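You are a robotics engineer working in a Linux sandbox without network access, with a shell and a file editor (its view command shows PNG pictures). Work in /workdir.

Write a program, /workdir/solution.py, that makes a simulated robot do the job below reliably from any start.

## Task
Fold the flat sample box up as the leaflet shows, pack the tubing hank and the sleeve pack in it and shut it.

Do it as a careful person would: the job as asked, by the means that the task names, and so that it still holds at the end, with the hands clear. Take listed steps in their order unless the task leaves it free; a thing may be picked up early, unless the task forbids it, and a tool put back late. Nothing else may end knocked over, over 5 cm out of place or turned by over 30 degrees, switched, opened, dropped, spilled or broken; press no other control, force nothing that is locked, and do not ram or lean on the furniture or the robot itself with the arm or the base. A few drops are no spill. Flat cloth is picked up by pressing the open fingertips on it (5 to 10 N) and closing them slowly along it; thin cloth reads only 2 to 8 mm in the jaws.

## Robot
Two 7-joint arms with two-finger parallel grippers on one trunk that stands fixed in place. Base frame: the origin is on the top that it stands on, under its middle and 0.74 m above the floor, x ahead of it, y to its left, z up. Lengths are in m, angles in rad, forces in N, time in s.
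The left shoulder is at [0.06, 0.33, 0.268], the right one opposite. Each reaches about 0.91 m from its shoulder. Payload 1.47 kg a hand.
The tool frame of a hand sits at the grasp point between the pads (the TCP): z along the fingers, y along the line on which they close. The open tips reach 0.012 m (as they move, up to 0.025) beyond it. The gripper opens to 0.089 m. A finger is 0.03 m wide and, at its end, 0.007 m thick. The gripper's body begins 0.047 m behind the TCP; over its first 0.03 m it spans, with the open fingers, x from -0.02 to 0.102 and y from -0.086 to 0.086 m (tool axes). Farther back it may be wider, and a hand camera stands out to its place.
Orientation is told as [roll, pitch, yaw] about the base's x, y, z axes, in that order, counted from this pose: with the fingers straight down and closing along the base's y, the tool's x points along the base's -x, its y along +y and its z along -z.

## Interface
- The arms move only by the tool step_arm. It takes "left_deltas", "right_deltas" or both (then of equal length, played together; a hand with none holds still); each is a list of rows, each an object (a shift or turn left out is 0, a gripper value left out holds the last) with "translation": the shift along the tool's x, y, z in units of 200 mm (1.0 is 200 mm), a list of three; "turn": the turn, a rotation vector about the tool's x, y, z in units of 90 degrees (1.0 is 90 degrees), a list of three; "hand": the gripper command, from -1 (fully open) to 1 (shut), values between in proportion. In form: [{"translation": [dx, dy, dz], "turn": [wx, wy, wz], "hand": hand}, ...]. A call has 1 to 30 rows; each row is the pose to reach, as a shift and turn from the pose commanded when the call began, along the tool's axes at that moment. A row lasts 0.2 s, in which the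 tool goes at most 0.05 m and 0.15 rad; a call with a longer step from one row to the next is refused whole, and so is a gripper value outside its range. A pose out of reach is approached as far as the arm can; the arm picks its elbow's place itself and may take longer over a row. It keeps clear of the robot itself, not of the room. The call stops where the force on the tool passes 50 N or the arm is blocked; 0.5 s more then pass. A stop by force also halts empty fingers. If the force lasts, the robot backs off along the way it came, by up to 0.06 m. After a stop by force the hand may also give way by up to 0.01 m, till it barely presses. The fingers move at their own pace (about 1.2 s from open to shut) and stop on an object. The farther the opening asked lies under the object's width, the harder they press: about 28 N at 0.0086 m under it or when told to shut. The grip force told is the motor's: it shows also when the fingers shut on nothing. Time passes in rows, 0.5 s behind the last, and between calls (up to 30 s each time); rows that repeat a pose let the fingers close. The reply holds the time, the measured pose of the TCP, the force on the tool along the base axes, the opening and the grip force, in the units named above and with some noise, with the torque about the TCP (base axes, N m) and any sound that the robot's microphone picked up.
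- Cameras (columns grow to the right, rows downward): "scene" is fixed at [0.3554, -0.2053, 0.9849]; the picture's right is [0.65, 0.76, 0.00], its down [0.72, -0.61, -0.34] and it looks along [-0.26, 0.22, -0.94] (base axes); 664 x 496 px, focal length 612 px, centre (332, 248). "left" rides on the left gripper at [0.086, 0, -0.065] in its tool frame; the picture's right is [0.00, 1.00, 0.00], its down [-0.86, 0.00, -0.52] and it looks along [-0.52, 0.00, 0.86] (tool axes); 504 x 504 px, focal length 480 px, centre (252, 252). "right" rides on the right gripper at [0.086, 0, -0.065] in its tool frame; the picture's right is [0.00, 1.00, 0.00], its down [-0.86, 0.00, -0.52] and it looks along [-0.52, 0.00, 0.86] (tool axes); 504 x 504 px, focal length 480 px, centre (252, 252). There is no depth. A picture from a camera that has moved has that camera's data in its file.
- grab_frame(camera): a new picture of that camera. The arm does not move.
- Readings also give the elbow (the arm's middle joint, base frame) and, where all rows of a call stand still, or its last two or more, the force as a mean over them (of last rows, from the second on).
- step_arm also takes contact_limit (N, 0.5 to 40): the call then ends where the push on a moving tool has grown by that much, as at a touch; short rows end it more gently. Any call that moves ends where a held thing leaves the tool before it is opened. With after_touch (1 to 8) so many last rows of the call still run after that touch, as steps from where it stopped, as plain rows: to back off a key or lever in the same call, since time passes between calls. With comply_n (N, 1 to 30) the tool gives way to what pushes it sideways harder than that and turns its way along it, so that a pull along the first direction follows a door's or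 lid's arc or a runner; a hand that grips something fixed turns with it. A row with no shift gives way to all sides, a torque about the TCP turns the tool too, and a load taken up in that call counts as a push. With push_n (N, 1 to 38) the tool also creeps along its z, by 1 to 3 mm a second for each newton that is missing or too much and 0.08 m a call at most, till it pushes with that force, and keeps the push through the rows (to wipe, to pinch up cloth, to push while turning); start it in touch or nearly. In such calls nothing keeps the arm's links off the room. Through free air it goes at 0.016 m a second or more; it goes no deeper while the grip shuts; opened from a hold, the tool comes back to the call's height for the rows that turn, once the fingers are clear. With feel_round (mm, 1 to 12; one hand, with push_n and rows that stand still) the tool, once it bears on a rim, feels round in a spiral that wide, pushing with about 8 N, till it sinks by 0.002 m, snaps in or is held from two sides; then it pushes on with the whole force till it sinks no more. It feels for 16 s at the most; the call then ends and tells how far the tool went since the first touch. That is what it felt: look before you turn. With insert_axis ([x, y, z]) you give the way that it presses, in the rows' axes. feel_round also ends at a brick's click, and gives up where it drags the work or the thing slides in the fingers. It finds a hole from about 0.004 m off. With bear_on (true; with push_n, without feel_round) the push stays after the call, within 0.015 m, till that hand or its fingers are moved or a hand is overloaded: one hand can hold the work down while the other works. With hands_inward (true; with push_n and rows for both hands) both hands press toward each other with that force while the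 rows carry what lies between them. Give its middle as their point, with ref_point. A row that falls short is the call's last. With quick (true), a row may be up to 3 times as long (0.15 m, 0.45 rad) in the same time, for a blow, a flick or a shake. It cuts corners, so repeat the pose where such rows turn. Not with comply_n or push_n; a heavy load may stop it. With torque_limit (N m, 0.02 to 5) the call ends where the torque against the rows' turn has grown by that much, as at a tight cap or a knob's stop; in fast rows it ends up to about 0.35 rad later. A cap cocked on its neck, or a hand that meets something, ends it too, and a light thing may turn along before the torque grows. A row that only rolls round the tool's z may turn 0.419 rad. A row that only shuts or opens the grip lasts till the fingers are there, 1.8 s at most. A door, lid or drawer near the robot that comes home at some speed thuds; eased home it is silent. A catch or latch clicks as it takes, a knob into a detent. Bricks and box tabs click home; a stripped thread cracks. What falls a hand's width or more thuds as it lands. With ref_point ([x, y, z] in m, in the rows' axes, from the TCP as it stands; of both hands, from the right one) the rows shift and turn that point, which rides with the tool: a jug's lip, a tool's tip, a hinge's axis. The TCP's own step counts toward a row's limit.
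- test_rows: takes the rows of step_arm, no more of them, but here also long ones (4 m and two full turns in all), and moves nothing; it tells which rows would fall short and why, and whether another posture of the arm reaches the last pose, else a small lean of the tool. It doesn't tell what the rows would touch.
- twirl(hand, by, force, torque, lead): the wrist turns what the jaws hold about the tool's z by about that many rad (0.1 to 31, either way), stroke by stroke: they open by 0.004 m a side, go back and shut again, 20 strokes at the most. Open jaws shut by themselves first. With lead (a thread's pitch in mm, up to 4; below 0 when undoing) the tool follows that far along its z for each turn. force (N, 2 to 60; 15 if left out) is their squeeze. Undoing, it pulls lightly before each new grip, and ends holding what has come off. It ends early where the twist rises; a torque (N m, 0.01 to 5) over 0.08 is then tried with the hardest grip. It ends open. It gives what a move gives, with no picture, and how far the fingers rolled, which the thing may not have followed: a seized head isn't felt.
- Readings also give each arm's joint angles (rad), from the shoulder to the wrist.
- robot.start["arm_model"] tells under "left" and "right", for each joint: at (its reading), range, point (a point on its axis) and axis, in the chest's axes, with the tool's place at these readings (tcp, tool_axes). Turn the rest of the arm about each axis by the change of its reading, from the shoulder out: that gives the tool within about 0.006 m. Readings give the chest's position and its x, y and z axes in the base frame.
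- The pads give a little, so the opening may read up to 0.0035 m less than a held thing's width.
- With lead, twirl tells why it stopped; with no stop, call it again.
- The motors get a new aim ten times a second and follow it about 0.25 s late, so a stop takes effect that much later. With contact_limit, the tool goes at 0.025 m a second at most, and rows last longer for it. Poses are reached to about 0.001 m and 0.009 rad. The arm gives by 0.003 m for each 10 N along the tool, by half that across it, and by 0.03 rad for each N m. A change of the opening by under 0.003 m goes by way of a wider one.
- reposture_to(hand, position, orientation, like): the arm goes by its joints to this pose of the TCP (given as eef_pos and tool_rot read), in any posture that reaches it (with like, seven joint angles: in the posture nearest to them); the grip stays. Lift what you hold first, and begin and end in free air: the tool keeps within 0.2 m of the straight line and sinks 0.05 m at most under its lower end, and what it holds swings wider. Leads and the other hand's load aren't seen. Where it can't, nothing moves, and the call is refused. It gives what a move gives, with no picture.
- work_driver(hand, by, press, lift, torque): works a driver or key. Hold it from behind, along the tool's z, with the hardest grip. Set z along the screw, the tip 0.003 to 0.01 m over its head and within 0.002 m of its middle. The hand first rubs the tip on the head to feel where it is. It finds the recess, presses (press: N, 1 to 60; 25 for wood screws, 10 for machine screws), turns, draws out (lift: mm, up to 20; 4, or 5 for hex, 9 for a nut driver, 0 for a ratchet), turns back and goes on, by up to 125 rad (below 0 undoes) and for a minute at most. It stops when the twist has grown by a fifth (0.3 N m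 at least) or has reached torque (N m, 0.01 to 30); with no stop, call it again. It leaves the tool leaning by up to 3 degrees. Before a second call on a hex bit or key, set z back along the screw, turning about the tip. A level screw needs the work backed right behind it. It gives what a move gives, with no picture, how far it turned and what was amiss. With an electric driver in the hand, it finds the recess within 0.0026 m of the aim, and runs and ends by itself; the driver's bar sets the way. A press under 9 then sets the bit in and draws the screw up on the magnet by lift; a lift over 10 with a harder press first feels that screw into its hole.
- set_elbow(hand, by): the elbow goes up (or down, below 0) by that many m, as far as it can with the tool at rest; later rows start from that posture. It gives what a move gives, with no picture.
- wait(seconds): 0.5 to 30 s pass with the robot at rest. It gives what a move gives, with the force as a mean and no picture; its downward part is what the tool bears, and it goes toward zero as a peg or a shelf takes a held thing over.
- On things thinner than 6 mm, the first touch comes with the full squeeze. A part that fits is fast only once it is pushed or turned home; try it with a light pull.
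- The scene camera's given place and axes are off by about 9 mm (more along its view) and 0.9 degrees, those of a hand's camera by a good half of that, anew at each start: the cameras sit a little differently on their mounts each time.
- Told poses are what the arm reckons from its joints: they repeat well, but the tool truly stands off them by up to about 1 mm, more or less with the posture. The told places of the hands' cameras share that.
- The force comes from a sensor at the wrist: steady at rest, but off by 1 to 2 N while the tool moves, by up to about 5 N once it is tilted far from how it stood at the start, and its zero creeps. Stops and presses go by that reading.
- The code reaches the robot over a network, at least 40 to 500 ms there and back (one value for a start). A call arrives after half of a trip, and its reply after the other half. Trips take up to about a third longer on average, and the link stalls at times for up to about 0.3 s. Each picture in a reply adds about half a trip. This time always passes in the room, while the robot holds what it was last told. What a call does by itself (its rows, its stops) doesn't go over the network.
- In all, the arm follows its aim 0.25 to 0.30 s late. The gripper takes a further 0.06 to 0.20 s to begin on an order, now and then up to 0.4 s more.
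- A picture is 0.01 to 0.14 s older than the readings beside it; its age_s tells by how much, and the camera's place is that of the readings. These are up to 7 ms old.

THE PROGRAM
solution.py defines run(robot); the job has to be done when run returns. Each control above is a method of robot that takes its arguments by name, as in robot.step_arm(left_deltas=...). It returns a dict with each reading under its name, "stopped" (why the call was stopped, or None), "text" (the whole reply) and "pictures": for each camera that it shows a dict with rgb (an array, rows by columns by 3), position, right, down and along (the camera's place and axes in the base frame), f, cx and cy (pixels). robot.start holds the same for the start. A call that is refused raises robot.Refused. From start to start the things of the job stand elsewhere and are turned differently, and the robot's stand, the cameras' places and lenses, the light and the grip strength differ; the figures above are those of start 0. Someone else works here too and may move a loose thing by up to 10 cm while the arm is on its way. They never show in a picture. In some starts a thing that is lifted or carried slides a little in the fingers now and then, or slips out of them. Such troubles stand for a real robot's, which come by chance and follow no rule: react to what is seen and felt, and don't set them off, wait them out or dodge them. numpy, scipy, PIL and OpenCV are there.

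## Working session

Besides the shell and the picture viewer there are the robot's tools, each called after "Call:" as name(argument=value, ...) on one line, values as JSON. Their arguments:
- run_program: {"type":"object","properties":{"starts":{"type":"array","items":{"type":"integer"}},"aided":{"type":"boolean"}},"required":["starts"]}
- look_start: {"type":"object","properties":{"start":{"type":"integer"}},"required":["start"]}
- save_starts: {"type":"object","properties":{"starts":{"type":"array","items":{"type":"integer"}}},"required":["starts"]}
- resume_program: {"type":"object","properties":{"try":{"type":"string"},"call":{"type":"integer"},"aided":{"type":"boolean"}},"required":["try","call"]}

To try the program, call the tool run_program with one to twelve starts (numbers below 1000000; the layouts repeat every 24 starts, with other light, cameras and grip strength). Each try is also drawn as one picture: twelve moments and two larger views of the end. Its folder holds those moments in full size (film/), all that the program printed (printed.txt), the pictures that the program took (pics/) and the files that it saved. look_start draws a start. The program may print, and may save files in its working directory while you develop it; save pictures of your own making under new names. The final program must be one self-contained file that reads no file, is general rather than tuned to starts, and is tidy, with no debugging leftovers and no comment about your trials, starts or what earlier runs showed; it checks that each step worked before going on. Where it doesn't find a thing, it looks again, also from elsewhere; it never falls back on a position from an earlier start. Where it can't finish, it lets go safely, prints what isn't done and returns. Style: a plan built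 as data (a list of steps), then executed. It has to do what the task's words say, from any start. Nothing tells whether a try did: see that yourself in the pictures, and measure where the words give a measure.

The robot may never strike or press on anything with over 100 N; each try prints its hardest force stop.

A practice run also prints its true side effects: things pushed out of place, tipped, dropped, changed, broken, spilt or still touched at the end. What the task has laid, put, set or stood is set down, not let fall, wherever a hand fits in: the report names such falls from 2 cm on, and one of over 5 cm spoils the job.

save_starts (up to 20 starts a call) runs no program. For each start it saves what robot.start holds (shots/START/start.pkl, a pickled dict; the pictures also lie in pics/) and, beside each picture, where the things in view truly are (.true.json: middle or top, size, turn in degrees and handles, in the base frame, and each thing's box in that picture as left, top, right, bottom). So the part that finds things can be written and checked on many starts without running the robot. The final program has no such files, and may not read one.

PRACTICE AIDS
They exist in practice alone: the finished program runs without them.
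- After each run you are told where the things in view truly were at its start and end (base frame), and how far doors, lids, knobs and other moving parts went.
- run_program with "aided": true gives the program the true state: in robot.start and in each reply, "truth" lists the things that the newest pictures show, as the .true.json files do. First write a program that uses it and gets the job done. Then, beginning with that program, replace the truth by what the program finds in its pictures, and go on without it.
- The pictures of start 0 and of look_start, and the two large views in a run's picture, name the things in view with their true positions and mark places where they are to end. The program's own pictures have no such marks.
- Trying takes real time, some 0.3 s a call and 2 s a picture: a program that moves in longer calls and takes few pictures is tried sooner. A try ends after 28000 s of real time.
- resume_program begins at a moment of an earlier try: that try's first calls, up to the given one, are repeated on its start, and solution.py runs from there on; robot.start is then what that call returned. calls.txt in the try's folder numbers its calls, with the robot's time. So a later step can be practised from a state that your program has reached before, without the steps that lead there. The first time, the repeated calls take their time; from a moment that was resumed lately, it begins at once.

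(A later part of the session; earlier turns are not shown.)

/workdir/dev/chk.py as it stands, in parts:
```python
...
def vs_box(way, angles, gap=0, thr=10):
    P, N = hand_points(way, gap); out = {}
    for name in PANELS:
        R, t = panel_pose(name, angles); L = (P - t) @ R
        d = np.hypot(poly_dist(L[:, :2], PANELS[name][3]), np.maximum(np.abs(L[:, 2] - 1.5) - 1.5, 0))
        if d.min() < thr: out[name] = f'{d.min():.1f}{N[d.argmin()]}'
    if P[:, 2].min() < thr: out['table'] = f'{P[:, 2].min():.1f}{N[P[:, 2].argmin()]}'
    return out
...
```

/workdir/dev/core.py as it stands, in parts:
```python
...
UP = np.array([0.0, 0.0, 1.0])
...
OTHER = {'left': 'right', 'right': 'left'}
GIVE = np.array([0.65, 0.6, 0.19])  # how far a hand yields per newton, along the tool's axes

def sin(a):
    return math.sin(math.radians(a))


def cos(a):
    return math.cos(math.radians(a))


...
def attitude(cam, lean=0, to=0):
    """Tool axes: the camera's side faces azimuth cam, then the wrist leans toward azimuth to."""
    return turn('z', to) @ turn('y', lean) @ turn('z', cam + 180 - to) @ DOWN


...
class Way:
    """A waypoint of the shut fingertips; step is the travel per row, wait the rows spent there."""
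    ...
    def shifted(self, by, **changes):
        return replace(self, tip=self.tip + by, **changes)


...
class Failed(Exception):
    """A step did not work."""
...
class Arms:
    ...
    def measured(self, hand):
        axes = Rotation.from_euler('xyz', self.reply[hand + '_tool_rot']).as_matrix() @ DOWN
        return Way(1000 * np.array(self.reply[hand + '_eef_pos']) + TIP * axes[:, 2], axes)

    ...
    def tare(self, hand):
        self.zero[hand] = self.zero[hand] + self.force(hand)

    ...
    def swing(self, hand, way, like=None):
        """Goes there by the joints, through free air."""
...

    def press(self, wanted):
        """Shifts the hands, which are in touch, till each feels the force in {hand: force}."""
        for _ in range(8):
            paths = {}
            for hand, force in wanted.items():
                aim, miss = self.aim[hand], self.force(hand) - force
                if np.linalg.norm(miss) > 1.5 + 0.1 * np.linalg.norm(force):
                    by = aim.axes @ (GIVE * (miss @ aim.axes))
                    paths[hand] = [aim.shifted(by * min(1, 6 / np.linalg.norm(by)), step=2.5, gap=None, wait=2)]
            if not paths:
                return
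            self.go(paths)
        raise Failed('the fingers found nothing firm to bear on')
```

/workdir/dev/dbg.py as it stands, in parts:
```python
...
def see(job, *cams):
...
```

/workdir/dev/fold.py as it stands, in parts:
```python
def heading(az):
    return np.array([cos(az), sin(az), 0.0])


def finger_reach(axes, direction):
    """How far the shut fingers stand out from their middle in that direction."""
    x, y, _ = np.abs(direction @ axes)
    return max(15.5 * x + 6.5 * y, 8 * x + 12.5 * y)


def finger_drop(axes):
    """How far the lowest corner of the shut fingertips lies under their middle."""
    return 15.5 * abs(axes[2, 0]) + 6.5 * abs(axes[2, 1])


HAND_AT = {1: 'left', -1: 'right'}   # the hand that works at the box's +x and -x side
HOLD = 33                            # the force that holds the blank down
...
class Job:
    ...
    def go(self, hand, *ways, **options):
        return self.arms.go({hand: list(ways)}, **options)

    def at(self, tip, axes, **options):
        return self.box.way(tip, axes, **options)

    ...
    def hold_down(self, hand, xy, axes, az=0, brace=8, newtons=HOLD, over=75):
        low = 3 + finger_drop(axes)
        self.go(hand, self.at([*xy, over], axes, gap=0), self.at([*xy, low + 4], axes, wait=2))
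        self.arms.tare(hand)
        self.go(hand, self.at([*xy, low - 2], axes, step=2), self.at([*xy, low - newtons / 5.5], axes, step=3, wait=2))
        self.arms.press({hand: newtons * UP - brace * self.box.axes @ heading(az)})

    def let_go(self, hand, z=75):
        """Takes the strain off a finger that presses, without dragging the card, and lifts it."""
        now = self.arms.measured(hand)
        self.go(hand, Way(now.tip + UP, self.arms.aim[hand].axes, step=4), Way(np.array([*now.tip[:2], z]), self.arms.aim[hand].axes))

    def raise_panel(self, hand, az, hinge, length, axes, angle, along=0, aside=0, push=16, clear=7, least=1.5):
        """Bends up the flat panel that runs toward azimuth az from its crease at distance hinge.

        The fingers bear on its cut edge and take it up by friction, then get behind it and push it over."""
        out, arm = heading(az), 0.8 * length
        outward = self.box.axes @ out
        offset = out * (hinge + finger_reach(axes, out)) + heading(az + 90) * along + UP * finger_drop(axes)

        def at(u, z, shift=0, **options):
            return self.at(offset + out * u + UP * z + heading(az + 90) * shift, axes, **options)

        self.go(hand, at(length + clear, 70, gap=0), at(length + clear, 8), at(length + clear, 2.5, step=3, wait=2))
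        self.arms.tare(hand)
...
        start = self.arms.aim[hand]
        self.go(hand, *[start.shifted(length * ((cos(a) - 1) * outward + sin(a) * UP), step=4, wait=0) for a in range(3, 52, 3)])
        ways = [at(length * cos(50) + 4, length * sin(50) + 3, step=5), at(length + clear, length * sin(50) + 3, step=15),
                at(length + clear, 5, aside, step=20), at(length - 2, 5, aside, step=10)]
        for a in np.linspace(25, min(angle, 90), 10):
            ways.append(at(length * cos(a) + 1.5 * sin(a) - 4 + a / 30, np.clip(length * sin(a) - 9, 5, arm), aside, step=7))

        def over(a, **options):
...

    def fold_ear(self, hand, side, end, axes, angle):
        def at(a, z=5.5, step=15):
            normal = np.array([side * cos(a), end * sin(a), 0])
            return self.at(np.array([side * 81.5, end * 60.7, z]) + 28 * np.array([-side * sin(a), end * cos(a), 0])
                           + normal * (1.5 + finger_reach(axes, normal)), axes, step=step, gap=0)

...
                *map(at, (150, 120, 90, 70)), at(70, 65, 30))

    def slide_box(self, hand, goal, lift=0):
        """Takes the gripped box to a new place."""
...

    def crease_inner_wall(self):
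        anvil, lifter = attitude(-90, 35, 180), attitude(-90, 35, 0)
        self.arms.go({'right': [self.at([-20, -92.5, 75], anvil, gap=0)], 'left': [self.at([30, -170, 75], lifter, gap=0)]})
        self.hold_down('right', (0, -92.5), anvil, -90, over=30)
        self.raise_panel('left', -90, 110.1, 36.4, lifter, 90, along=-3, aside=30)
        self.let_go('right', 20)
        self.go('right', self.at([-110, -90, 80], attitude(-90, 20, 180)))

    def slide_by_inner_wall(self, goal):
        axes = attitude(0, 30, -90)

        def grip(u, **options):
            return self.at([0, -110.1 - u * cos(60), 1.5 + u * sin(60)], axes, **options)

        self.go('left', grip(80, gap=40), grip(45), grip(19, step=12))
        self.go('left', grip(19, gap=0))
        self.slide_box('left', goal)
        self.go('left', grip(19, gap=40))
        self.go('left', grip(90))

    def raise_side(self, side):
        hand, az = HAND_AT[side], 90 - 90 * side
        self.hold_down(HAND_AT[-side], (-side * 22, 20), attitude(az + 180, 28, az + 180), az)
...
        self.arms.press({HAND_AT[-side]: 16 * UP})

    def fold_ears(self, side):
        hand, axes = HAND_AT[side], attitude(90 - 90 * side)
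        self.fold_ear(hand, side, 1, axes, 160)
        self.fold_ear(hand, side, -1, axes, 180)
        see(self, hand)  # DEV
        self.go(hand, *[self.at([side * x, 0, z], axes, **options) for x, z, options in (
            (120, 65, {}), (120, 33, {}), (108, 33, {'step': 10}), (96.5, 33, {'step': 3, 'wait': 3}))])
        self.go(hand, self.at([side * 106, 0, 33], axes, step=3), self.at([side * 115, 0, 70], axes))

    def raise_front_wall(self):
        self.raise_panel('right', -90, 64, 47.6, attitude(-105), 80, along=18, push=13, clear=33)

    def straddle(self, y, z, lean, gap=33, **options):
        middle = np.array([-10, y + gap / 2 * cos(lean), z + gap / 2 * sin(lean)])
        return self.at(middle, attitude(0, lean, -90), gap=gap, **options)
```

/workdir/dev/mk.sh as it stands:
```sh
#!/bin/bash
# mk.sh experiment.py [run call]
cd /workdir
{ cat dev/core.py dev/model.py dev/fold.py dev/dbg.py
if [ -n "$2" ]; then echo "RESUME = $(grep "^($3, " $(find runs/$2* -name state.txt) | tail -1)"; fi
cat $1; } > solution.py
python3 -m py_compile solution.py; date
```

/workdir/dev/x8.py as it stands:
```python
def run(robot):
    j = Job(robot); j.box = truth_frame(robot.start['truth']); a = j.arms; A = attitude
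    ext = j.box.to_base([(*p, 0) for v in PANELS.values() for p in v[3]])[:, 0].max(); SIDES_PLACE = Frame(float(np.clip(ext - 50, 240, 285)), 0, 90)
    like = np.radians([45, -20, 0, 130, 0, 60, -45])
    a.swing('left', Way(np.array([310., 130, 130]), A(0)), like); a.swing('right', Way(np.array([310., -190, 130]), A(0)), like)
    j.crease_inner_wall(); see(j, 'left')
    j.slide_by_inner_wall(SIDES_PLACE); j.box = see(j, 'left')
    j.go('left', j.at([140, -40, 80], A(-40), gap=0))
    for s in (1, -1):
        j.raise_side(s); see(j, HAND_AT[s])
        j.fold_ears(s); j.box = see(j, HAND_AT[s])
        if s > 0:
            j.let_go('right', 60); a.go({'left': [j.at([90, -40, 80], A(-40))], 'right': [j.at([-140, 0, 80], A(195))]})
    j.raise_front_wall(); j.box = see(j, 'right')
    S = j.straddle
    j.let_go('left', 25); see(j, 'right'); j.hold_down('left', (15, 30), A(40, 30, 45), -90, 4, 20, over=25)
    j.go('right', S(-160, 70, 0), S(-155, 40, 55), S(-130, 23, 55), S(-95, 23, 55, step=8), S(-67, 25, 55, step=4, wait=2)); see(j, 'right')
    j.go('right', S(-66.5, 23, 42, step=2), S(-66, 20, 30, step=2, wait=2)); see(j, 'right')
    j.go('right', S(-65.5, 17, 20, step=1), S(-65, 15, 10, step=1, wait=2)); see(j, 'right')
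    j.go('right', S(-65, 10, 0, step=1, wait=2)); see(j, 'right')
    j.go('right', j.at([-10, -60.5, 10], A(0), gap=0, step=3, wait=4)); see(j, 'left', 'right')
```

View /workdir/tmp/m.png

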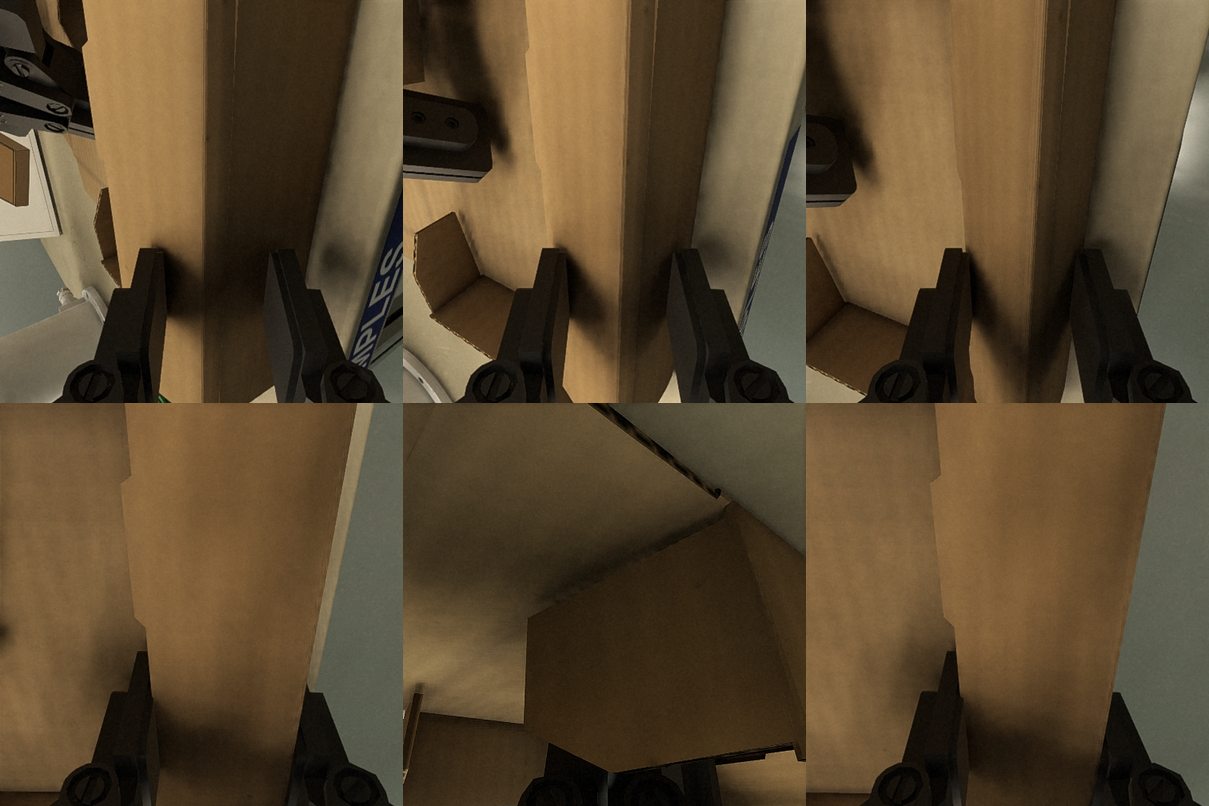

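```bash
cd /workdir
python3 - <<'E'
s=open('dev/core.py').read()
i=s.index("    def press(self")
s=s[:i]+'''    def press(self, wanted, along):
        """Shifts the hands, which are in touch, till each feels {hand: (force along, force up)}."""
        plane = np.array([along, UP])
        for _ in range(8):
            paths = {}
            for hand, force in wanted.items():
                aim, miss = self.aim[hand], (plane @ self.force(hand) - force) @ plane
                if np.linalg.norm(miss) > 1.8 + 0.1 * np.linalg.norm(force):
                    by = aim.axes @ (GIVE * (miss @ aim.axes))
                    paths[hand] = [aim.shifted(by * min(1, 6 / np.linalg.norm(by)), step=2.5, gap=None, wait=2)]
            if not paths:
                return
            self.go(paths)
        raise Failed('the fingers found nothing firm to bear on')
'''
s=s.replace("[0.65, 0.6, 0.19]","[0.6, 0.5, 0.2]")
open('dev/core.py','w').write(s)
s=open('dev/fold.py').read()
s=s.replace("self.arms.press({hand: newtons * UP - brace * self.box.axes @ heading(az)})","self.arms.press({hand: (-brace, newtons)}, self.box.axes @ heading(az))")
s=s.replace("self.arms.press({hand: push * outward + 3 * UP, OTHER[hand]: HOLD * UP - push / 2 * outward})","self.arms.press({hand: (push, 3), OTHER[hand]: (-push / 2, HOLD)}, outward)")
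s=s.replace("self.arms.press({HAND_AT[-side]: 16 * UP})","self.ease(HAND_AT[-side])")
s=s.replace("    def let_go(",'''    def ease(self, hand):
        """Halves the force with which a finger presses."""
        aim = self.arms.aim[hand]
        self.go(hand, aim.shifted((self.arms.measured(hand).tip - aim.tip) / 2, step=3))

    def let_go(''')
i=s.index("    def crease_inner_wall"); k=s.index("    def raise_side(")
s=s[:i]+'''    def crease_wall_top(self):
        anvil, lifter = attitude(-90, 35, 180), attitude(-90, 35, 0)
        self.arms.go({'right': [self.at([-20, -82, 75], anvil, gap=0)], 'left': [self.at([30, -170, 75], lifter, gap=0)]})
        self.hold_down('right', (0, -82), anvil, -90, over=30)
        self.raise_panel('left', -90, 103.2, 43.3, lifter, 90, along=-3, aside=30, push=14)
        self.let_go('right', 20)
        self.go('right', self.at([-110, -80, 80], attitude(-90, 20, 180)))

    def slide_by_inner_wall(self, goal):
        axes = attitude(0, 40, -90)

        def grip(u, **options):
            return self.at([0, -103.2 - u * cos(50), 1.5 + u * sin(50)], axes, **options)

        self.go('left', grip(85, gap=40), grip(52), grip(24, step=12))
        self.go('left', grip(24, gap=0))
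        self.slide_box('left', goal)
        self.go('left', grip(24, gap=40))
        self.go('left', grip(95))

'''+s[k:]
s=s.replace("self.raise_panel('right', -90, 64, 47.6, attitude(-105), 80, along=18, push=13, clear=33)","self.raise_panel('right', -90, 64, 40.7, attitude(-105), 80, along=18, push=13, clear=42)")
s=s.replace("(-side * 22, 20)","(-side * 26, 20)")
open('dev/fold.py','w').write(s)
s=open('dev/x8.py').read().replace('crease_inner_wall','crease_wall_top')
i=s.index("    j.go('right', S(-160, 70, 0)")
s=s[:i]+'''    j.go('right', S(-160, 70, 0), S(-155, 40, 55), S(-130, 23, 55), S(-95, 23, 55, step=8), S(-67, 25, 55, step=4, wait=2)); see(j, 'right')
    j.go('right', S(-66.5, 23, 42, step=2), S(-66, 19, 33, step=2, wait=2)); see(j, 'right')
    j.go('right', S(-65.5, 14, 15, 25, step=2, wait=2)); see(j, 'right')
    j.go('right', S(-66, 17, 0, 25, step=2), S(-72, 17, 0, 25, step=2, wait=2)); see(j, 'right')
    j.go('right', j.at([-10, -60.5, 17], A(0), gap=0, step=3, wait=4)); see(j, 'left', 'right')
    j.go('right', j.at([-10, -60.5, 17], A(0), gap=30, step=3, wait=4)); see(j, 'left', 'right')
'''
open('dev/x8.py','w').write(s)
E
sh dev/mk.sh dev/x8.py
```

```text
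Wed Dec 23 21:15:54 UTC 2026
```

Call:
run_program(starts=[3,10], aided=true)

```text
start 3: the program crashed; ended at 126 s after 51 calls; force stops 1, the hardest at 50 N; side effects: flat box is still touched; picture: runs/045_start3/film.png
truly, at the start (base frame, m): flat sample box middle [0.197, -0.048, 0.002], turned 94.0 degrees; tubing hank middle [0.203, -0.279, 0.009], turned -18.0 degrees; flat sample box inside top [0.195, -0.048, 0.003], turned 94.0 degrees; sleeve pack middle [0.032, 0.187, 0.013], turned 43.0 degrees; flat sample box right front ear middle [0.276, 0.058, 0.002], turned to -0.0 degrees (shut 90.0, open 0.0); flat sample box inner wall middle [0.326, -0.04, 0.002], turned to 0.0 degrees (shut 90.0, open 0.0); flat sample box wall top middle [0.304, -0.041, 0.002], turned to -0.0 degrees (shut 90.0, open 0.0); flat sample box front wall middle [0.281, -0.043, 0.002], turned to -0.0 degrees (shut 90.0, open 0.0); flat sample box right side middle [0.191, 0.053, 0.002], turned to 0.0 degrees (shut 90.0, open 0.0); flat sample box left front ear middle [0.288, -0.144, 0.002], turned to -0.0 degrees (shut 90.0, open 0.0); flat sample box right back ear middle [0.108, 0.047, 0.002], turned to 0.0 degrees (shut 90.0, open 0.0); flat sample box left side middle [0.203, -0.149, 0.002], turned to 0.0 degrees (shut 90.0, open 0.0); flat sample box back wall middle [0.113, -0.053, 0.002], turned to -0.0 degrees (shut 90.0, open 0.0); flat sample box left back ear middle [0.121, -0.154, 0.002], turned to 0.0 degrees (shut 90.0, open 0.0)
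truly, at the end (base frame, m): flat sample box middle [0.279, -0.03, 0.002], turned 71.0 degrees; tubing hank middle [0.203, -0.279, 0.009], turned -18.0 degrees; flat sample box inside top [0.278, -0.029, 0.003], turned 71.0 degrees; sleeve pack middle [0.032, 0.187, 0.013], turned 43.0 degrees; flat sample box left side middle [0.247, -0.126, 0.002], turned to 0.2 degrees (shut 90.0, open 0.0); flat sample box right side middle [0.306, 0.048, 0.021], turned to 86.8 degrees (shut 90.0, open 0.0); flat sample box right back ear middle [0.237, 0.049, 0.022], turned to 78.3 degrees (shut 90.0, open 0.0); flat sample box left back ear middle [0.168, -0.099, 0.002], turned to 0.6 degrees (shut 90.0, open 0.0); flat sample box back wall middle [0.2, -0.003, 0.002], turned to 0.0 degrees (shut 90.0, open 0.0); flat sample box front wall middle [0.359, -0.057, 0.002], turned to 0.0 degrees (shut 90.0, open 0.0); flat sample box right front ear middle [0.387, 0.026, 0.021], turned to -12.1 degrees (shut 90.0, open 0.0); flat sample box left front ear middle [0.327, -0.153, 0.002], turned to 0.4 degrees (shut 90.0, open 0.0); flat sample box wall top middle [0.38, -0.064, 0.004], turned to 34.2 degrees (shut 90.0, open 0.0); flat sample box inner wall middle [0.397, -0.07, 0.017], turned to 1.2 degrees (shut 90.0, open 0.0); flat sample box lid middle [0.126, 0.022, 0.002], turned to -0.0 degrees (shut 90.0, open 0.0); flat sample box left lid wing middle [0.094, -0.064, 0.002], turned to 0.0 degrees (shut 90.0, open 0.0)
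truly, parts that move: flat sample box right front ear turns from 90 (shut) to 0 (open) degrees: -0 at the start, -69.9 to 0.4 on the way, -12.1 at the end; flat sample box inner wall turns from 90 (shut) to 0 (open) degrees: 0 at the start, 0 to 14.3 on the way, 1.2 at the end; flat sample box wall top turns from 90 (shut) to 0 (open) degrees: -0 at the start, -0 to 70.2 on the way, 34.2 at the end; flat sample box front wall turns from 90 (shut) to 0 (open) degrees: -0 at the start, -0.2 to 0.5 on the way, 0 at the end; flat sample box right side turns from 90 (shut) to 0 (open) degrees: 0 at the start, 0 to 158 on the way, 86.8 at the end; flat sample box left front ear turns from 90 (shut) to 0 (open) degrees: -0 at the start, -0 to 0.4 on the way, 0.4 at the end; flat sample box right back ear turns from 90 (shut) to 0 (open) degrees: 0 at the start, -69.9 to 78.6 on the way, 78.3 at the end; flat sample box left side turns from 90 (shut) to 0 (open) degrees: 0 at the start, 0 to 0.2 on the way, 0.2 at the end
Traceback (most recent call last):
  File "solution.py", line 439, in run
    j.raise_side(s); see(j, HAND_AT[s])
    ~~~~~~~~~~~~^^^
  File "solution.py", line 369, in raise_side
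    self.raise_panel(hand, az, 81.5, 39, attitude(az - side * 15), 164, along=side * 20, least=5)
    ~~~~~~~~~~~~~~~~^^^^^^^^^^^^^^^^^^^^^^^^^^^^^^^^^^^^^^^^^^^^^^^^^^^^^^^^^^^^^^^^^^^^^^^^^^^^^
  File "solution.py", line 310, in raise_panel
    self.go(hand, at(length + clear, -1.5, step=1), at(length, -1.5, step=4), at(length - push / 2.5, -2, step=2, wait=2))
    ~~~~~~~^^^^^^^^^^^^^^^^^^^^^^^^^^^^^^^^^^^^^^^^^^^^^^^^^^^^^^^^^^^^^^^^^^^^^^^^^^^^^^^^^^^^^^^^^^^^^^^^^^^^^^^^^^^^^^^
  File "solution.py", line 271, in go
    return self.arms.go({hand: list(ways)}, **options)
           ~~~~~~~~~~~~^^^^^^^^^^^^^^^^^^^^^^^^^^^^^^^
  File "solution.py", line 161, in go
    raise Failed('a move fell short: ' + stopped)
<run_path>.Failed: a move fell short: stopped in row 7 (right hand): the force on the tool passed its limit at 50 N (the readings are from after the stop); the commanded pose is now the measured one

start 10: the program crashed; ended at 105 s after 41 calls; force stops 1, the hardest at 50 N; side effects: flat box is still touched; picture: runs/045_start10/film.png
truly, at the start (base frame, m): flat sample box middle [0.175, -0.083, 0.002], turned 82.0 degrees; tubing hank middle [0.257, -0.316, 0.009], turned 44.0 degrees; flat sample box inside top [0.174, -0.083, 0.003], turned 82.0 degrees; sleeve pack middle [0.023, 0.104, 0.013], turned -99.0 degrees; flat sample box inner wall middle [0.303, -0.101, 0.002], turned to 0.0 degrees (shut 90.0, open 0.0); flat sample box wall top middle [0.281, -0.098, 0.002], turned to -0.0 degrees (shut 90.0, open 0.0); flat sample box right front ear middle [0.274, 0.005, 0.002], turned to -0.0 degrees (shut 90.0, open 0.0); flat sample box front wall middle [0.258, -0.095, 0.002], turned to -0.0 degrees (shut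 90.0, open 0.0); flat sample box left front ear middle [0.245, -0.195, 0.002], turned to -0.0 degrees (shut 90.0, open 0.0); flat sample box right side middle [0.19, 0.017, 0.002], turned to 0.0 degrees (shut 90.0, open 0.0); flat sample box left side middle [0.161, -0.183, 0.002], turned to 0.0 degrees (shut 90.0, open 0.0); flat sample box right back ear middle [0.108, 0.029, 0.002], turned to 0.0 degrees (shut 90.0, open 0.0); flat sample box back wall middle [0.092, -0.071, 0.002], turned to -0.0 degrees (shut 90.0, open 0.0); flat sample box left back ear middle [0.079, -0.171, 0.002], turned to 0.0 degrees (shut 90.0, open 0.0)
truly, at the end (base frame, m): flat sample box middle [0.279, -0.015, 0.002], turned 76.0 degrees; tubing hank middle [0.257, -0.316, 0.009], turned 44.0 degrees; flat sample box inside top [0.277, -0.015, 0.003], turned 76.0 degrees; sleeve pack middle [0.03, 0.135, 0.013], turned -73.0 degrees; flat sample box right front ear middle [0.382, 0.049, 0.021], turned to -12.3 degrees (shut 90.0, open 0.0); flat sample box right side middle [0.299, 0.065, 0.021], turned to 87.0 degrees (shut 90.0, open 0.0); flat sample box back wall middle [0.198, 0.005, 0.002], turned to 0.0 degrees (shut 90.0, open 0.0); flat sample box left side middle [0.254, -0.113, 0.002], turned to 0.3 degrees (shut 90.0, open 0.0); flat sample box right back ear middle [0.231, 0.059, 0.022], turned to 78.8 degrees (shut 90.0, open 0.0); flat sample box left back ear middle [0.174, -0.093, 0.002], turned to 0.5 degrees (shut 90.0, open 0.0); flat sample box front wall middle [0.36, -0.035, 0.002], turned to 0.2 degrees (shut 90.0, open 0.0); flat sample box wall top middle [0.382, -0.041, 0.004], turned to 33.7 degrees (shut 90.0, open 0.0); flat sample box inner wall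 middle [0.4, -0.045, 0.017], turned to 1.2 degrees (shut 90.0, open 0.0); flat sample box left front ear middle [0.337, -0.134, 0.002], turned to 0.3 degrees (shut 90.0, open 0.0); flat sample box lid middle [0.122, 0.024, 0.002], turned to -0.0 degrees (shut 90.0, open 0.0); flat sample box left lid wing middle [0.097, -0.064, 0.002], turned to 0.0 degrees (shut 90.0, open 0.0)
truly, parts that move: flat sample box inner wall turns from 90 (shut) to 0 (open) degrees: 0 at the start, 0 to 14.4 on the way, 1.2 at the end; flat sample box wall top turns from 90 (shut) to 0 (open) degrees: -0 at the start, -0 to 68.8 on the way, 33.7 at the end; flat sample box right front ear turns from 90 (shut) to 0 (open) degrees: -0 at the start, -70.5 to 0.3 on the way, -12.3 at the end; flat sample box front wall turns from 90 (shut) to 0 (open) degrees: -0 at the start, -0 to 0.4 on the way, 0.2 at the end; flat sample box left front ear turns from 90 (shut) to 0 (open) degrees: -0 at the start, -0 to 0.3 on the way, 0.3 at the end; flat sample box right side turns from 90 (shut) to 0 (open) degrees: 0 at the start, 0 to 158.2 on the way, 87 at the end; flat sample box left side turns from 90 (shut) to 0 (open) degrees: 0 at the start, 0 to 0.3 on the way, 0.3 at the end; flat sample box right back ear turns from 90 (shut) to 0 (open) degrees: 0 at the start, -70.4 to 79.1 on the way, 78.8 at the end
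Traceback (most recent call last):
  File "solution.py", line 440, in run
    j.fold_ears(s); j.box = see(j, HAND_AT[s])
    ~~~~~~~~~~~^^^
  File "solution.py", line 375, in fold_ears
    self.fold_ear(hand, side, -1, axes, 180)
    ~~~~~~~~~~~~~^^^^^^^^^^^^^^^^^^^^^^^^^^^
  File "solution.py", line 334, in fold_ear
    self.go(hand, at(-62, 65, 40), *map(at, range(-62, angle, 15)), replace(at(angle, step=5), wait=3),
    ~~~~~~~^^^^^^^^^^^^^^^^^^^^^^^^^^^^^^^^^^^^^^^^^^^^^^^^^^^^^^^^^^^^^^^^^^^^^^^^^^^^^^^^^^^^^^^^^^^^
  File "solution.py", line 271, in go
    return self.arms.go({hand: list(ways)}, **options)
           ~~~~~~~~~~~~^^^^^^^^^^^^^^^^^^^^^^^^^^^^^^^
  File "solution.py", line 161, in go
    raise Failed('a move fell short: ' + stopped)
<run_path>.Failed: a move fell short: stopped in row 19 (right hand): the force on the tool passed its limit at 50 N (the readings are from after the stop); the commanded pose is now the measured one
```

```bash
cd /workdir && for d in runs/045*; do echo $d; grep -E "SEE|stopped|click" $d/log.txt | cut -c1-170; tail -n 14 $d/log.txt | grep -v SEE | cut -c1-200; done
```

```text
runs/045_start10
#18 SEE BW=0 FW=0 IW=1 LBE=0 LFE=0 LID=0 LS=0 LW=0 RBE=0 RFE=0 RS=0 WT=34 box=([-1.0, 1.0, 2.0], 1, 0)
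#24 SEE BW=0 FW=0 IW=1 LBE=0 LFE=0 LID=0 LS=0 LW=0 RBE=1 RFE=0 RS=0 WT=34 box=([1.0, 5.0, 2.0], 0, 0)
#38 SEE BW=0 FW=0 IW=1 LBE=0 LFE=0 LID=0 LS=0 LW=0 RBE=-33 RFE=-33 RS=86 WT=34 box=([0.0, 0.0, 2.0], 0, 0)
#41 105s | l [68.8 -92.4 7.7] e[17. -46.9 2.2] F[0.1 -0.1 -0.2] g0.0 stopped in row 19 (right hand): the force on the tool passed its limit at 50 N (the readings are from
#28 66s | r [-24.8 19.6 8.6] e[1.8 -0.4 6.8] F[-7.2 5.5 34.3] g0.0
#29 68s | l [143.3 20.2 2.6] e[-0.8 0.2 0.1] F[-0.6 0. -0.7] g0.0
#30 72s | l [135.9 19.8 0.1] e[5.1 -0.2 2.1] F[15.2 -2. 10.3] g0.0
#31 73s | l [135.7 19.9 0.2] e[5.4 -0.1 0.7] F[16.8 -2.4 8.4] g0.0
#32 74s | l [135.7 19.9 0.2] e[4.9 -0.1 -0.4] F[13.2 -4.2 3.2] g0.0
#33 78s | l [119.8 21.5 32.1] e[3.5 1.5 1.2] F[10.6 1.6 7.1] g0.0
#34 85s | l [73.9 20.7 20.7] e[2.8 0.7 1.3] F[9.1 2.1 6.2] g0.0
#35 88s | l [69. 20.7 13.5] e[1.9 0.7 2. ] F[9.3 1.4 9.4] g0.0
#36 91s | l [137.3 20.2 75.5] e[0.2 0.2 0.5] F[0.1 -0. -0.2] g0.0
#37 92s | r [-24.7 19. 8.8] e[1. -0.6 3.6] F[-5.1 3.5 20.1] g0.0
#39 99s | l [60.4 85.1 5.4] e[-0.2 -0.2 -0.1] F[0.1 -0. -0.2] g0.0
#40 100s | l [59.8 85.6 65.7] e[-0.9 0.3 0.7] F[0.2 -0. -0.3] g0.0
#41 105s | l [68.8 -92.4 7.7] e[17. -46.9 2.2] F[0.1 -0.1 -0.2] g0.0 stopped in row 19 (right hand): the force on the tool passed its limit at 50 N (the readings are from after the stop); the commande
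runs/045_start3
#16 SEE BW=0 FW=0 IW=1 LBE=0 LFE=0 LID=0 LS=0 LW=0 RBE=0 RFE=0 RS=0 WT=35 box=([-2.0, 0.0, 2.0], 1, 0)
#22 SEE BW=0 FW=0 IW=1 LBE=0 LFE=0 LID=0 LS=0 LW=0 RBE=1 RFE=0 RS=0 WT=35 box=([2.0, 5.0, 2.0], 0, 0)
#35 SEE BW=0 FW=0 IW=1 LBE=1 LFE=0 LID=0 LS=0 LW=0 RBE=-33 RFE=-33 RS=86 WT=35 box=([0.0, -1.0, 2.0], 0, 0)
#40 SEE BW=0 FW=0 IW=1 LBE=1 LFE=0 LID=0 LS=0 LW=0 RBE=78 RFE=-12 RS=87 WT=34 box=([-32.0, 1.0, 2.0], -19, 0)
#43 SEE BW=0 FW=0 IW=1 LBE=1 LFE=0 LID=0 LS=0 RBE=78 RFE=-12 RS=87 RW=0 WT=34 box=([-31.0, 1.0, 2.0], -19, 0)
#51 126s | r [-139.5 20.5 1.4] e[-8.7 0.5 3.4] F[-0.5 0.9 2. ] g0.0 stopped in row 7 (right hand): the force on the tool passed its limit at 50 N (the readings are from a
#38 101s | l [56.2 -45.3 5.7] e[4.5 0.2 0.2] F[10.4 1.1 4.4] g0.0
#39 103s | l [60.7 -85.5 65.3] e[-0. -0.2 0.3] F[-0. -0.1 0.1] g0.0
#41 107s | l [96.1 0.3 33.4] e[-0.4 0.3 0.4] F[-0.1 -0. -0.1] g0.0
#42 109s | l [114.5 -0.1 70.9] e[-0.5 -0.1 0.9] F[-0.1 -0.2 0.2] g0.0
#44 111s | r [-1. 17.5 60.3] e[0.2 0.3 0.3] F[-0.1 0.2 0.3] g0.0
#45 113s | l [89.8 -39.9 80.5] e[-0.2 0.1 0.5] F[-0. -0.1 -0.1] g0.0 | r [-140.2 0.5 80.2] e[-0.2 0.5 0.2] F[-0.7 0.2 0.1] g0.0
#46 116s | l [25.7 19.7 15.3] e[-0.3 -0.3 1.1] F[0. -0.6 0. ] g0.0
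#47 118s | l [25.7 19.6 9.4] e[-0.3 -0.4 5.1] F[1.7 5.3 16. ] g0.0
#48 120s | l [25.6 19.6 9.3] e[0. -0.4 8.9] F[3.1 7.2 25.3] g0.0
#49 121s | l [25.4 19.2 9.2] e[1.1 -0.8 10.1] F[5.1 9. 29.4] g0.0
#50 124s | r [-144.1 20.5 2.4] e[0. 0.5 -0.1] F[-0.2 0.2 0.1] g0.0
#51 126s | r [-139.5 20.5 1.4] e[-8.7 0.5 3.4] F[-0.5 0.9 2. ] g0.0 stopped in row 7 (right hand): the force on the tool passed its limit at 50 N (the readings are from after the stop); the commanded 
```

```bash
cd /workdir
python3 - <<'E'
s=open('dev/fold.py').read()
i=s.index("    def raise_panel("); k=s.index("    def fold_ear(")
s=s[:i]+'''    def beside(self, az, hinge, along, axes):
        """Waypoints for fingers that face the panel whose crease lies at distance hinge toward azimuth az.

        They are given by the distance of the fingers from the crease and their height over the table."""
        out = heading(az)
        offset = out * (hinge + finger_reach(axes, out)) + heading(az + 90) * along + UP * finger_drop(axes)
        return lambda u, z, **options: self.at(offset + out * u + UP * z, axes, **options)

    def lift_edge(self, hand, az, hinge, length, along, axes, push=16):
        """Bears on the cut edge of a flat panel and takes it up by friction, till its crease is broken."""
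        at, outward = self.beside(az, hinge, along, axes), self.box.axes @ heading(az)
        self.go(hand, at(length + 7, 70, gap=0), at(length + 7, 8), at(length + 7, 2.5, step=3, wait=2))
        self.arms.tare(hand)
        self.go(hand, at(length + 7, -1, step=1), at(length, -1, step=4), at(length - push / 2.5, -1.5, step=2, wait=2))
        self.arms.press({hand: (push, 3), OTHER[hand]: (-push / 2, HOLD)}, outward)
        start = self.arms.aim[hand]
        self.go(hand, *[start.shifted(length * ((cos(a) - 1) * outward + sin(a) * UP), step=4) for a in range(3, 52, 3)])
        if self.arms.force(hand) @ (cos(50) * outward + sin(50) * UP) < push / 3:
            raise Failed('the finger slid off the edge')
        self.go(hand, at(length * cos(50) + 4, length * sin(50) + 3, step=5), at(length + 7, length * sin(50) + 3, step=15))

    def push_over(self, hand, az, hinge, length, along, axes, angle):
        """Gets behind a panel that stands up a little and pushes it over to that angle."""
        at, arm = self.beside(az, hinge, along, axes), 0.8 * length
        ways = [at(length + 7, 5, step=20), at(length - 2, 5, step=10)]
        for a in range(25, 91, 13):
            ways.append(at(length * cos(a) + 1.5 * sin(a) - 4 + a / 30, np.clip(length * sin(a) - 9, 5, arm), step=8))
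        for a in np.arange(angle, 95, -9)[::-1]:
            ways.append(at(arm * cos(a) + 1.5 * sin(a) - 1.5, 1.5 + arm * sin(a) - 1.5 * cos(a), step=6 if a < 140 else 1))
        self.go(hand, *ways[:-1], replace(ways[-1], wait=4))
        if np.linalg.norm(self.arms.force(hand)) < 2:
            raise Failed('the finger slid off the panel')
        self.go(hand, at(5, arm + 3, step=15), at(length - 5, arm + 3, step=15), at(length, 70))

'''+s[k:]
i=s.index("    def crease_wall_top"); k=s.index("    def fold_ears(")
s=s[:i]+'''    def crease_inner_wall(self):
        anvil, lifter = attitude(-90, 35, 180), attitude(-90, 35, 0)
        self.arms.go({'right': [self.at([-20, -92.5, 75], anvil, gap=0)], 'left': [self.at([30, -170, 75], lifter, gap=0)]})
        self.hold_down('right', (0, -92.5), anvil, -90, over=30)
        self.lift_edge('left', -90, 110.1, 36.4, -3, lifter)
        self.go('left', self.at([30, -170, 70], lifter))
        self.let_go('right', 20)
        self.go('right', self.at([-110, -80, 80], attitude(-90, 20, 180)))

    def slide_by_inner_wall(self, goal):
        axes = attitude(0, 42, -90)

        def grip(u, lift, back=0, **options):
            return self.at([0, -110.1 - u * cos(48) - back - lift * -sin(48), 1.5 + u * sin(48) + lift * cos(48)], axes, **options)

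        self.go('left', grip(80, 0, 25, gap=24), grip(21, -1, 30), grip(21, -1, step=8, wait=1))
        self.go('left', grip(21, -1, gap=0))
        self.slide_box('left', goal)
        self.go('left', grip(21, -1, gap=24))
        self.go('left', grip(21, -1, 25, step=12), grip(90, 0, 20))

    def raise_side(self, side):
        hand, az = HAND_AT[side], 90 - 90 * side
        self.hold_down(OTHER[hand], (-side * 26, 20), attitude(az + 180, 28, az + 180), az)
        self.lift_edge(hand, az, 81.5, 39, side * 20, attitude(az - side * 15))
        self.ease(OTHER[hand])
        self.push_over(hand, az, 81.5, 39, side * 20, attitude(az - side * 15), 164)

'''+s[k:]
i=s.index("    def raise_front_wall"); k=s.index("    def straddle(")
s=s[:i]+'''    def raise_front_wall(self):
        axes = attitude(0, 40, -90)

        def at(radius, a, **options):
            return self.at([0, -64 - radius * cos(a) - 6.5 * cos(40), 1.5 + radius * sin(a) - 6.5 * sin(40)], axes, **options)

        self.go('right', at(115, 35, gap=0), at(100, 5.5), at(72, 7.5, step=8), *[at(70, a, step=8) for a in range(10, 71, 10)],
                replace(at(70, 72), wait=2))
        if np.linalg.norm(self.arms.force('right')) < 1:
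            raise Failed('the finger slid off the front wall')
        self.go('right', at(70, 55, step=15), at(75, 35, step=15), at(110, 30))

'''+s[k:]
open('dev/fold.py','w').write(s)
s=open('dev/x8.py').read().replace('crease_wall_top','crease_inner_wall')
s=s.replace("""    j.raise_front_wall(); j.box = see(j, 'right')
    S = j.straddle
    j.let_go('left', 25); see(j, 'right'); j.hold_down('left', (15, 30), A(40, 30, 45), -90, 4, 20, over=25)
    j.go('right', S(-160, 70, 0), S(-155, 40, 55),""","""    S = j.straddle
    j.let_go('left', 25); see(j, 'right'); j.hold_down('left', (15, 30), A(40, 30, 45), -90, 6, 24, over=25)
    j.go('right', j.at([-100, -150, 90], A(-90)))
    j.raise_front_wall(); j.box = see(j, 'right')
    j.go('right', S(-160, 40, 55),""")
open('dev/x8.py','w').write(s)
E
cat dev/x8.py | tail -14; cat > tmp/t.py <<'E'
exec(open('/workdir/dev/chk.py').read())
ax=attitude(0,42,-90)
for u,lift,back in ((21,-1,30),(21,-1,0)):
    w=Way(np.array([0, -110.1 - u * cos(48) - back + lift * sin(48), 1.5 + u * sin(48) + lift * cos(48)]),ax)
    print(w.tip,vs_box(w,{'inner wall':27},24),vs_box(w,{'inner wall':48},3))
ax=attitude(0,40,-90)
for r,a in ((100,5.5),(85,6.4),(72,7.5)):
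    w=Way(np.array([0, -64 - r * cos(a) - 6.5 * cos(40), 1.5 + r * sin(a) - 6.5 * sin(40)]),ax); print(w.tip,vs_box(w,{'inner wall':27}))
E
python3 tmp/t.py; sh dev/mk.sh dev/x8.py
```

```text
        j.raise_side(s); see(j, HAND_AT[s])
        j.fold_ears(s); j.box = see(j, HAND_AT[s])
        if s > 0:
            j.let_go('right', 60); a.go({'left': [j.at([90, -40, 80], A(-40))], 'right': [j.at([-140, 0, 80], A(195))]})
    S = j.straddle
    j.let_go('left', 25); see(j, 'right'); j.hold_down('left', (15, 30), A(40, 30, 45), -90, 6, 24, over=25)
    j.go('right', j.at([-100, -150, 90], A(-90)))
    j.raise_front_wall(); j.box = see(j, 'right')
    j.go('right', S(-160, 40, 55), S(-130, 23, 55), S(-95, 23, 55, step=8), S(-67, 25, 55, step=4, wait=2)); see(j, 'right')
    j.go('right', S(-66.5, 23, 42, step=2), S(-66, 19, 33, step=2, wait=2)); see(j, 'right')
    j.go('right', S(-65.5, 14, 15, 25, step=2, wait=2)); see(j, 'right')
    j.go('right', S(-66, 17, 0, 25, step=2), S(-72, 17, 0, 25, step=2, wait=2)); see(j, 'right')
    j.go('right', j.at([-10, -60.5, 17], A(0), gap=0, step=3, wait=4)); see(j, 'left', 'right')
    j.go('right', j.at([-10, -60.5, 17], A(0), gap=30, step=3, wait=4)); see(j, 'left', 'right')
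[   0.  -154.9   16.4] {'inner wall': '5.9pad', 'table': '3.6pad'} {}
[   0.  -124.9   16.4] {'inner wall': '0.0pad', 'table': '3.6pad'} {'inner wall': '0.0pad'}
[   0.  -168.5    6.9] {'table': '2.7pad'}
[   0.  -153.4    6.8] {'inner wall': '7.1stem', 'table': '2.6pad'}
[   0.  -140.4    6.7] {'inner wall': '0.0pad', 'table': '2.5pad'}
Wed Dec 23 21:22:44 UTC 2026
```

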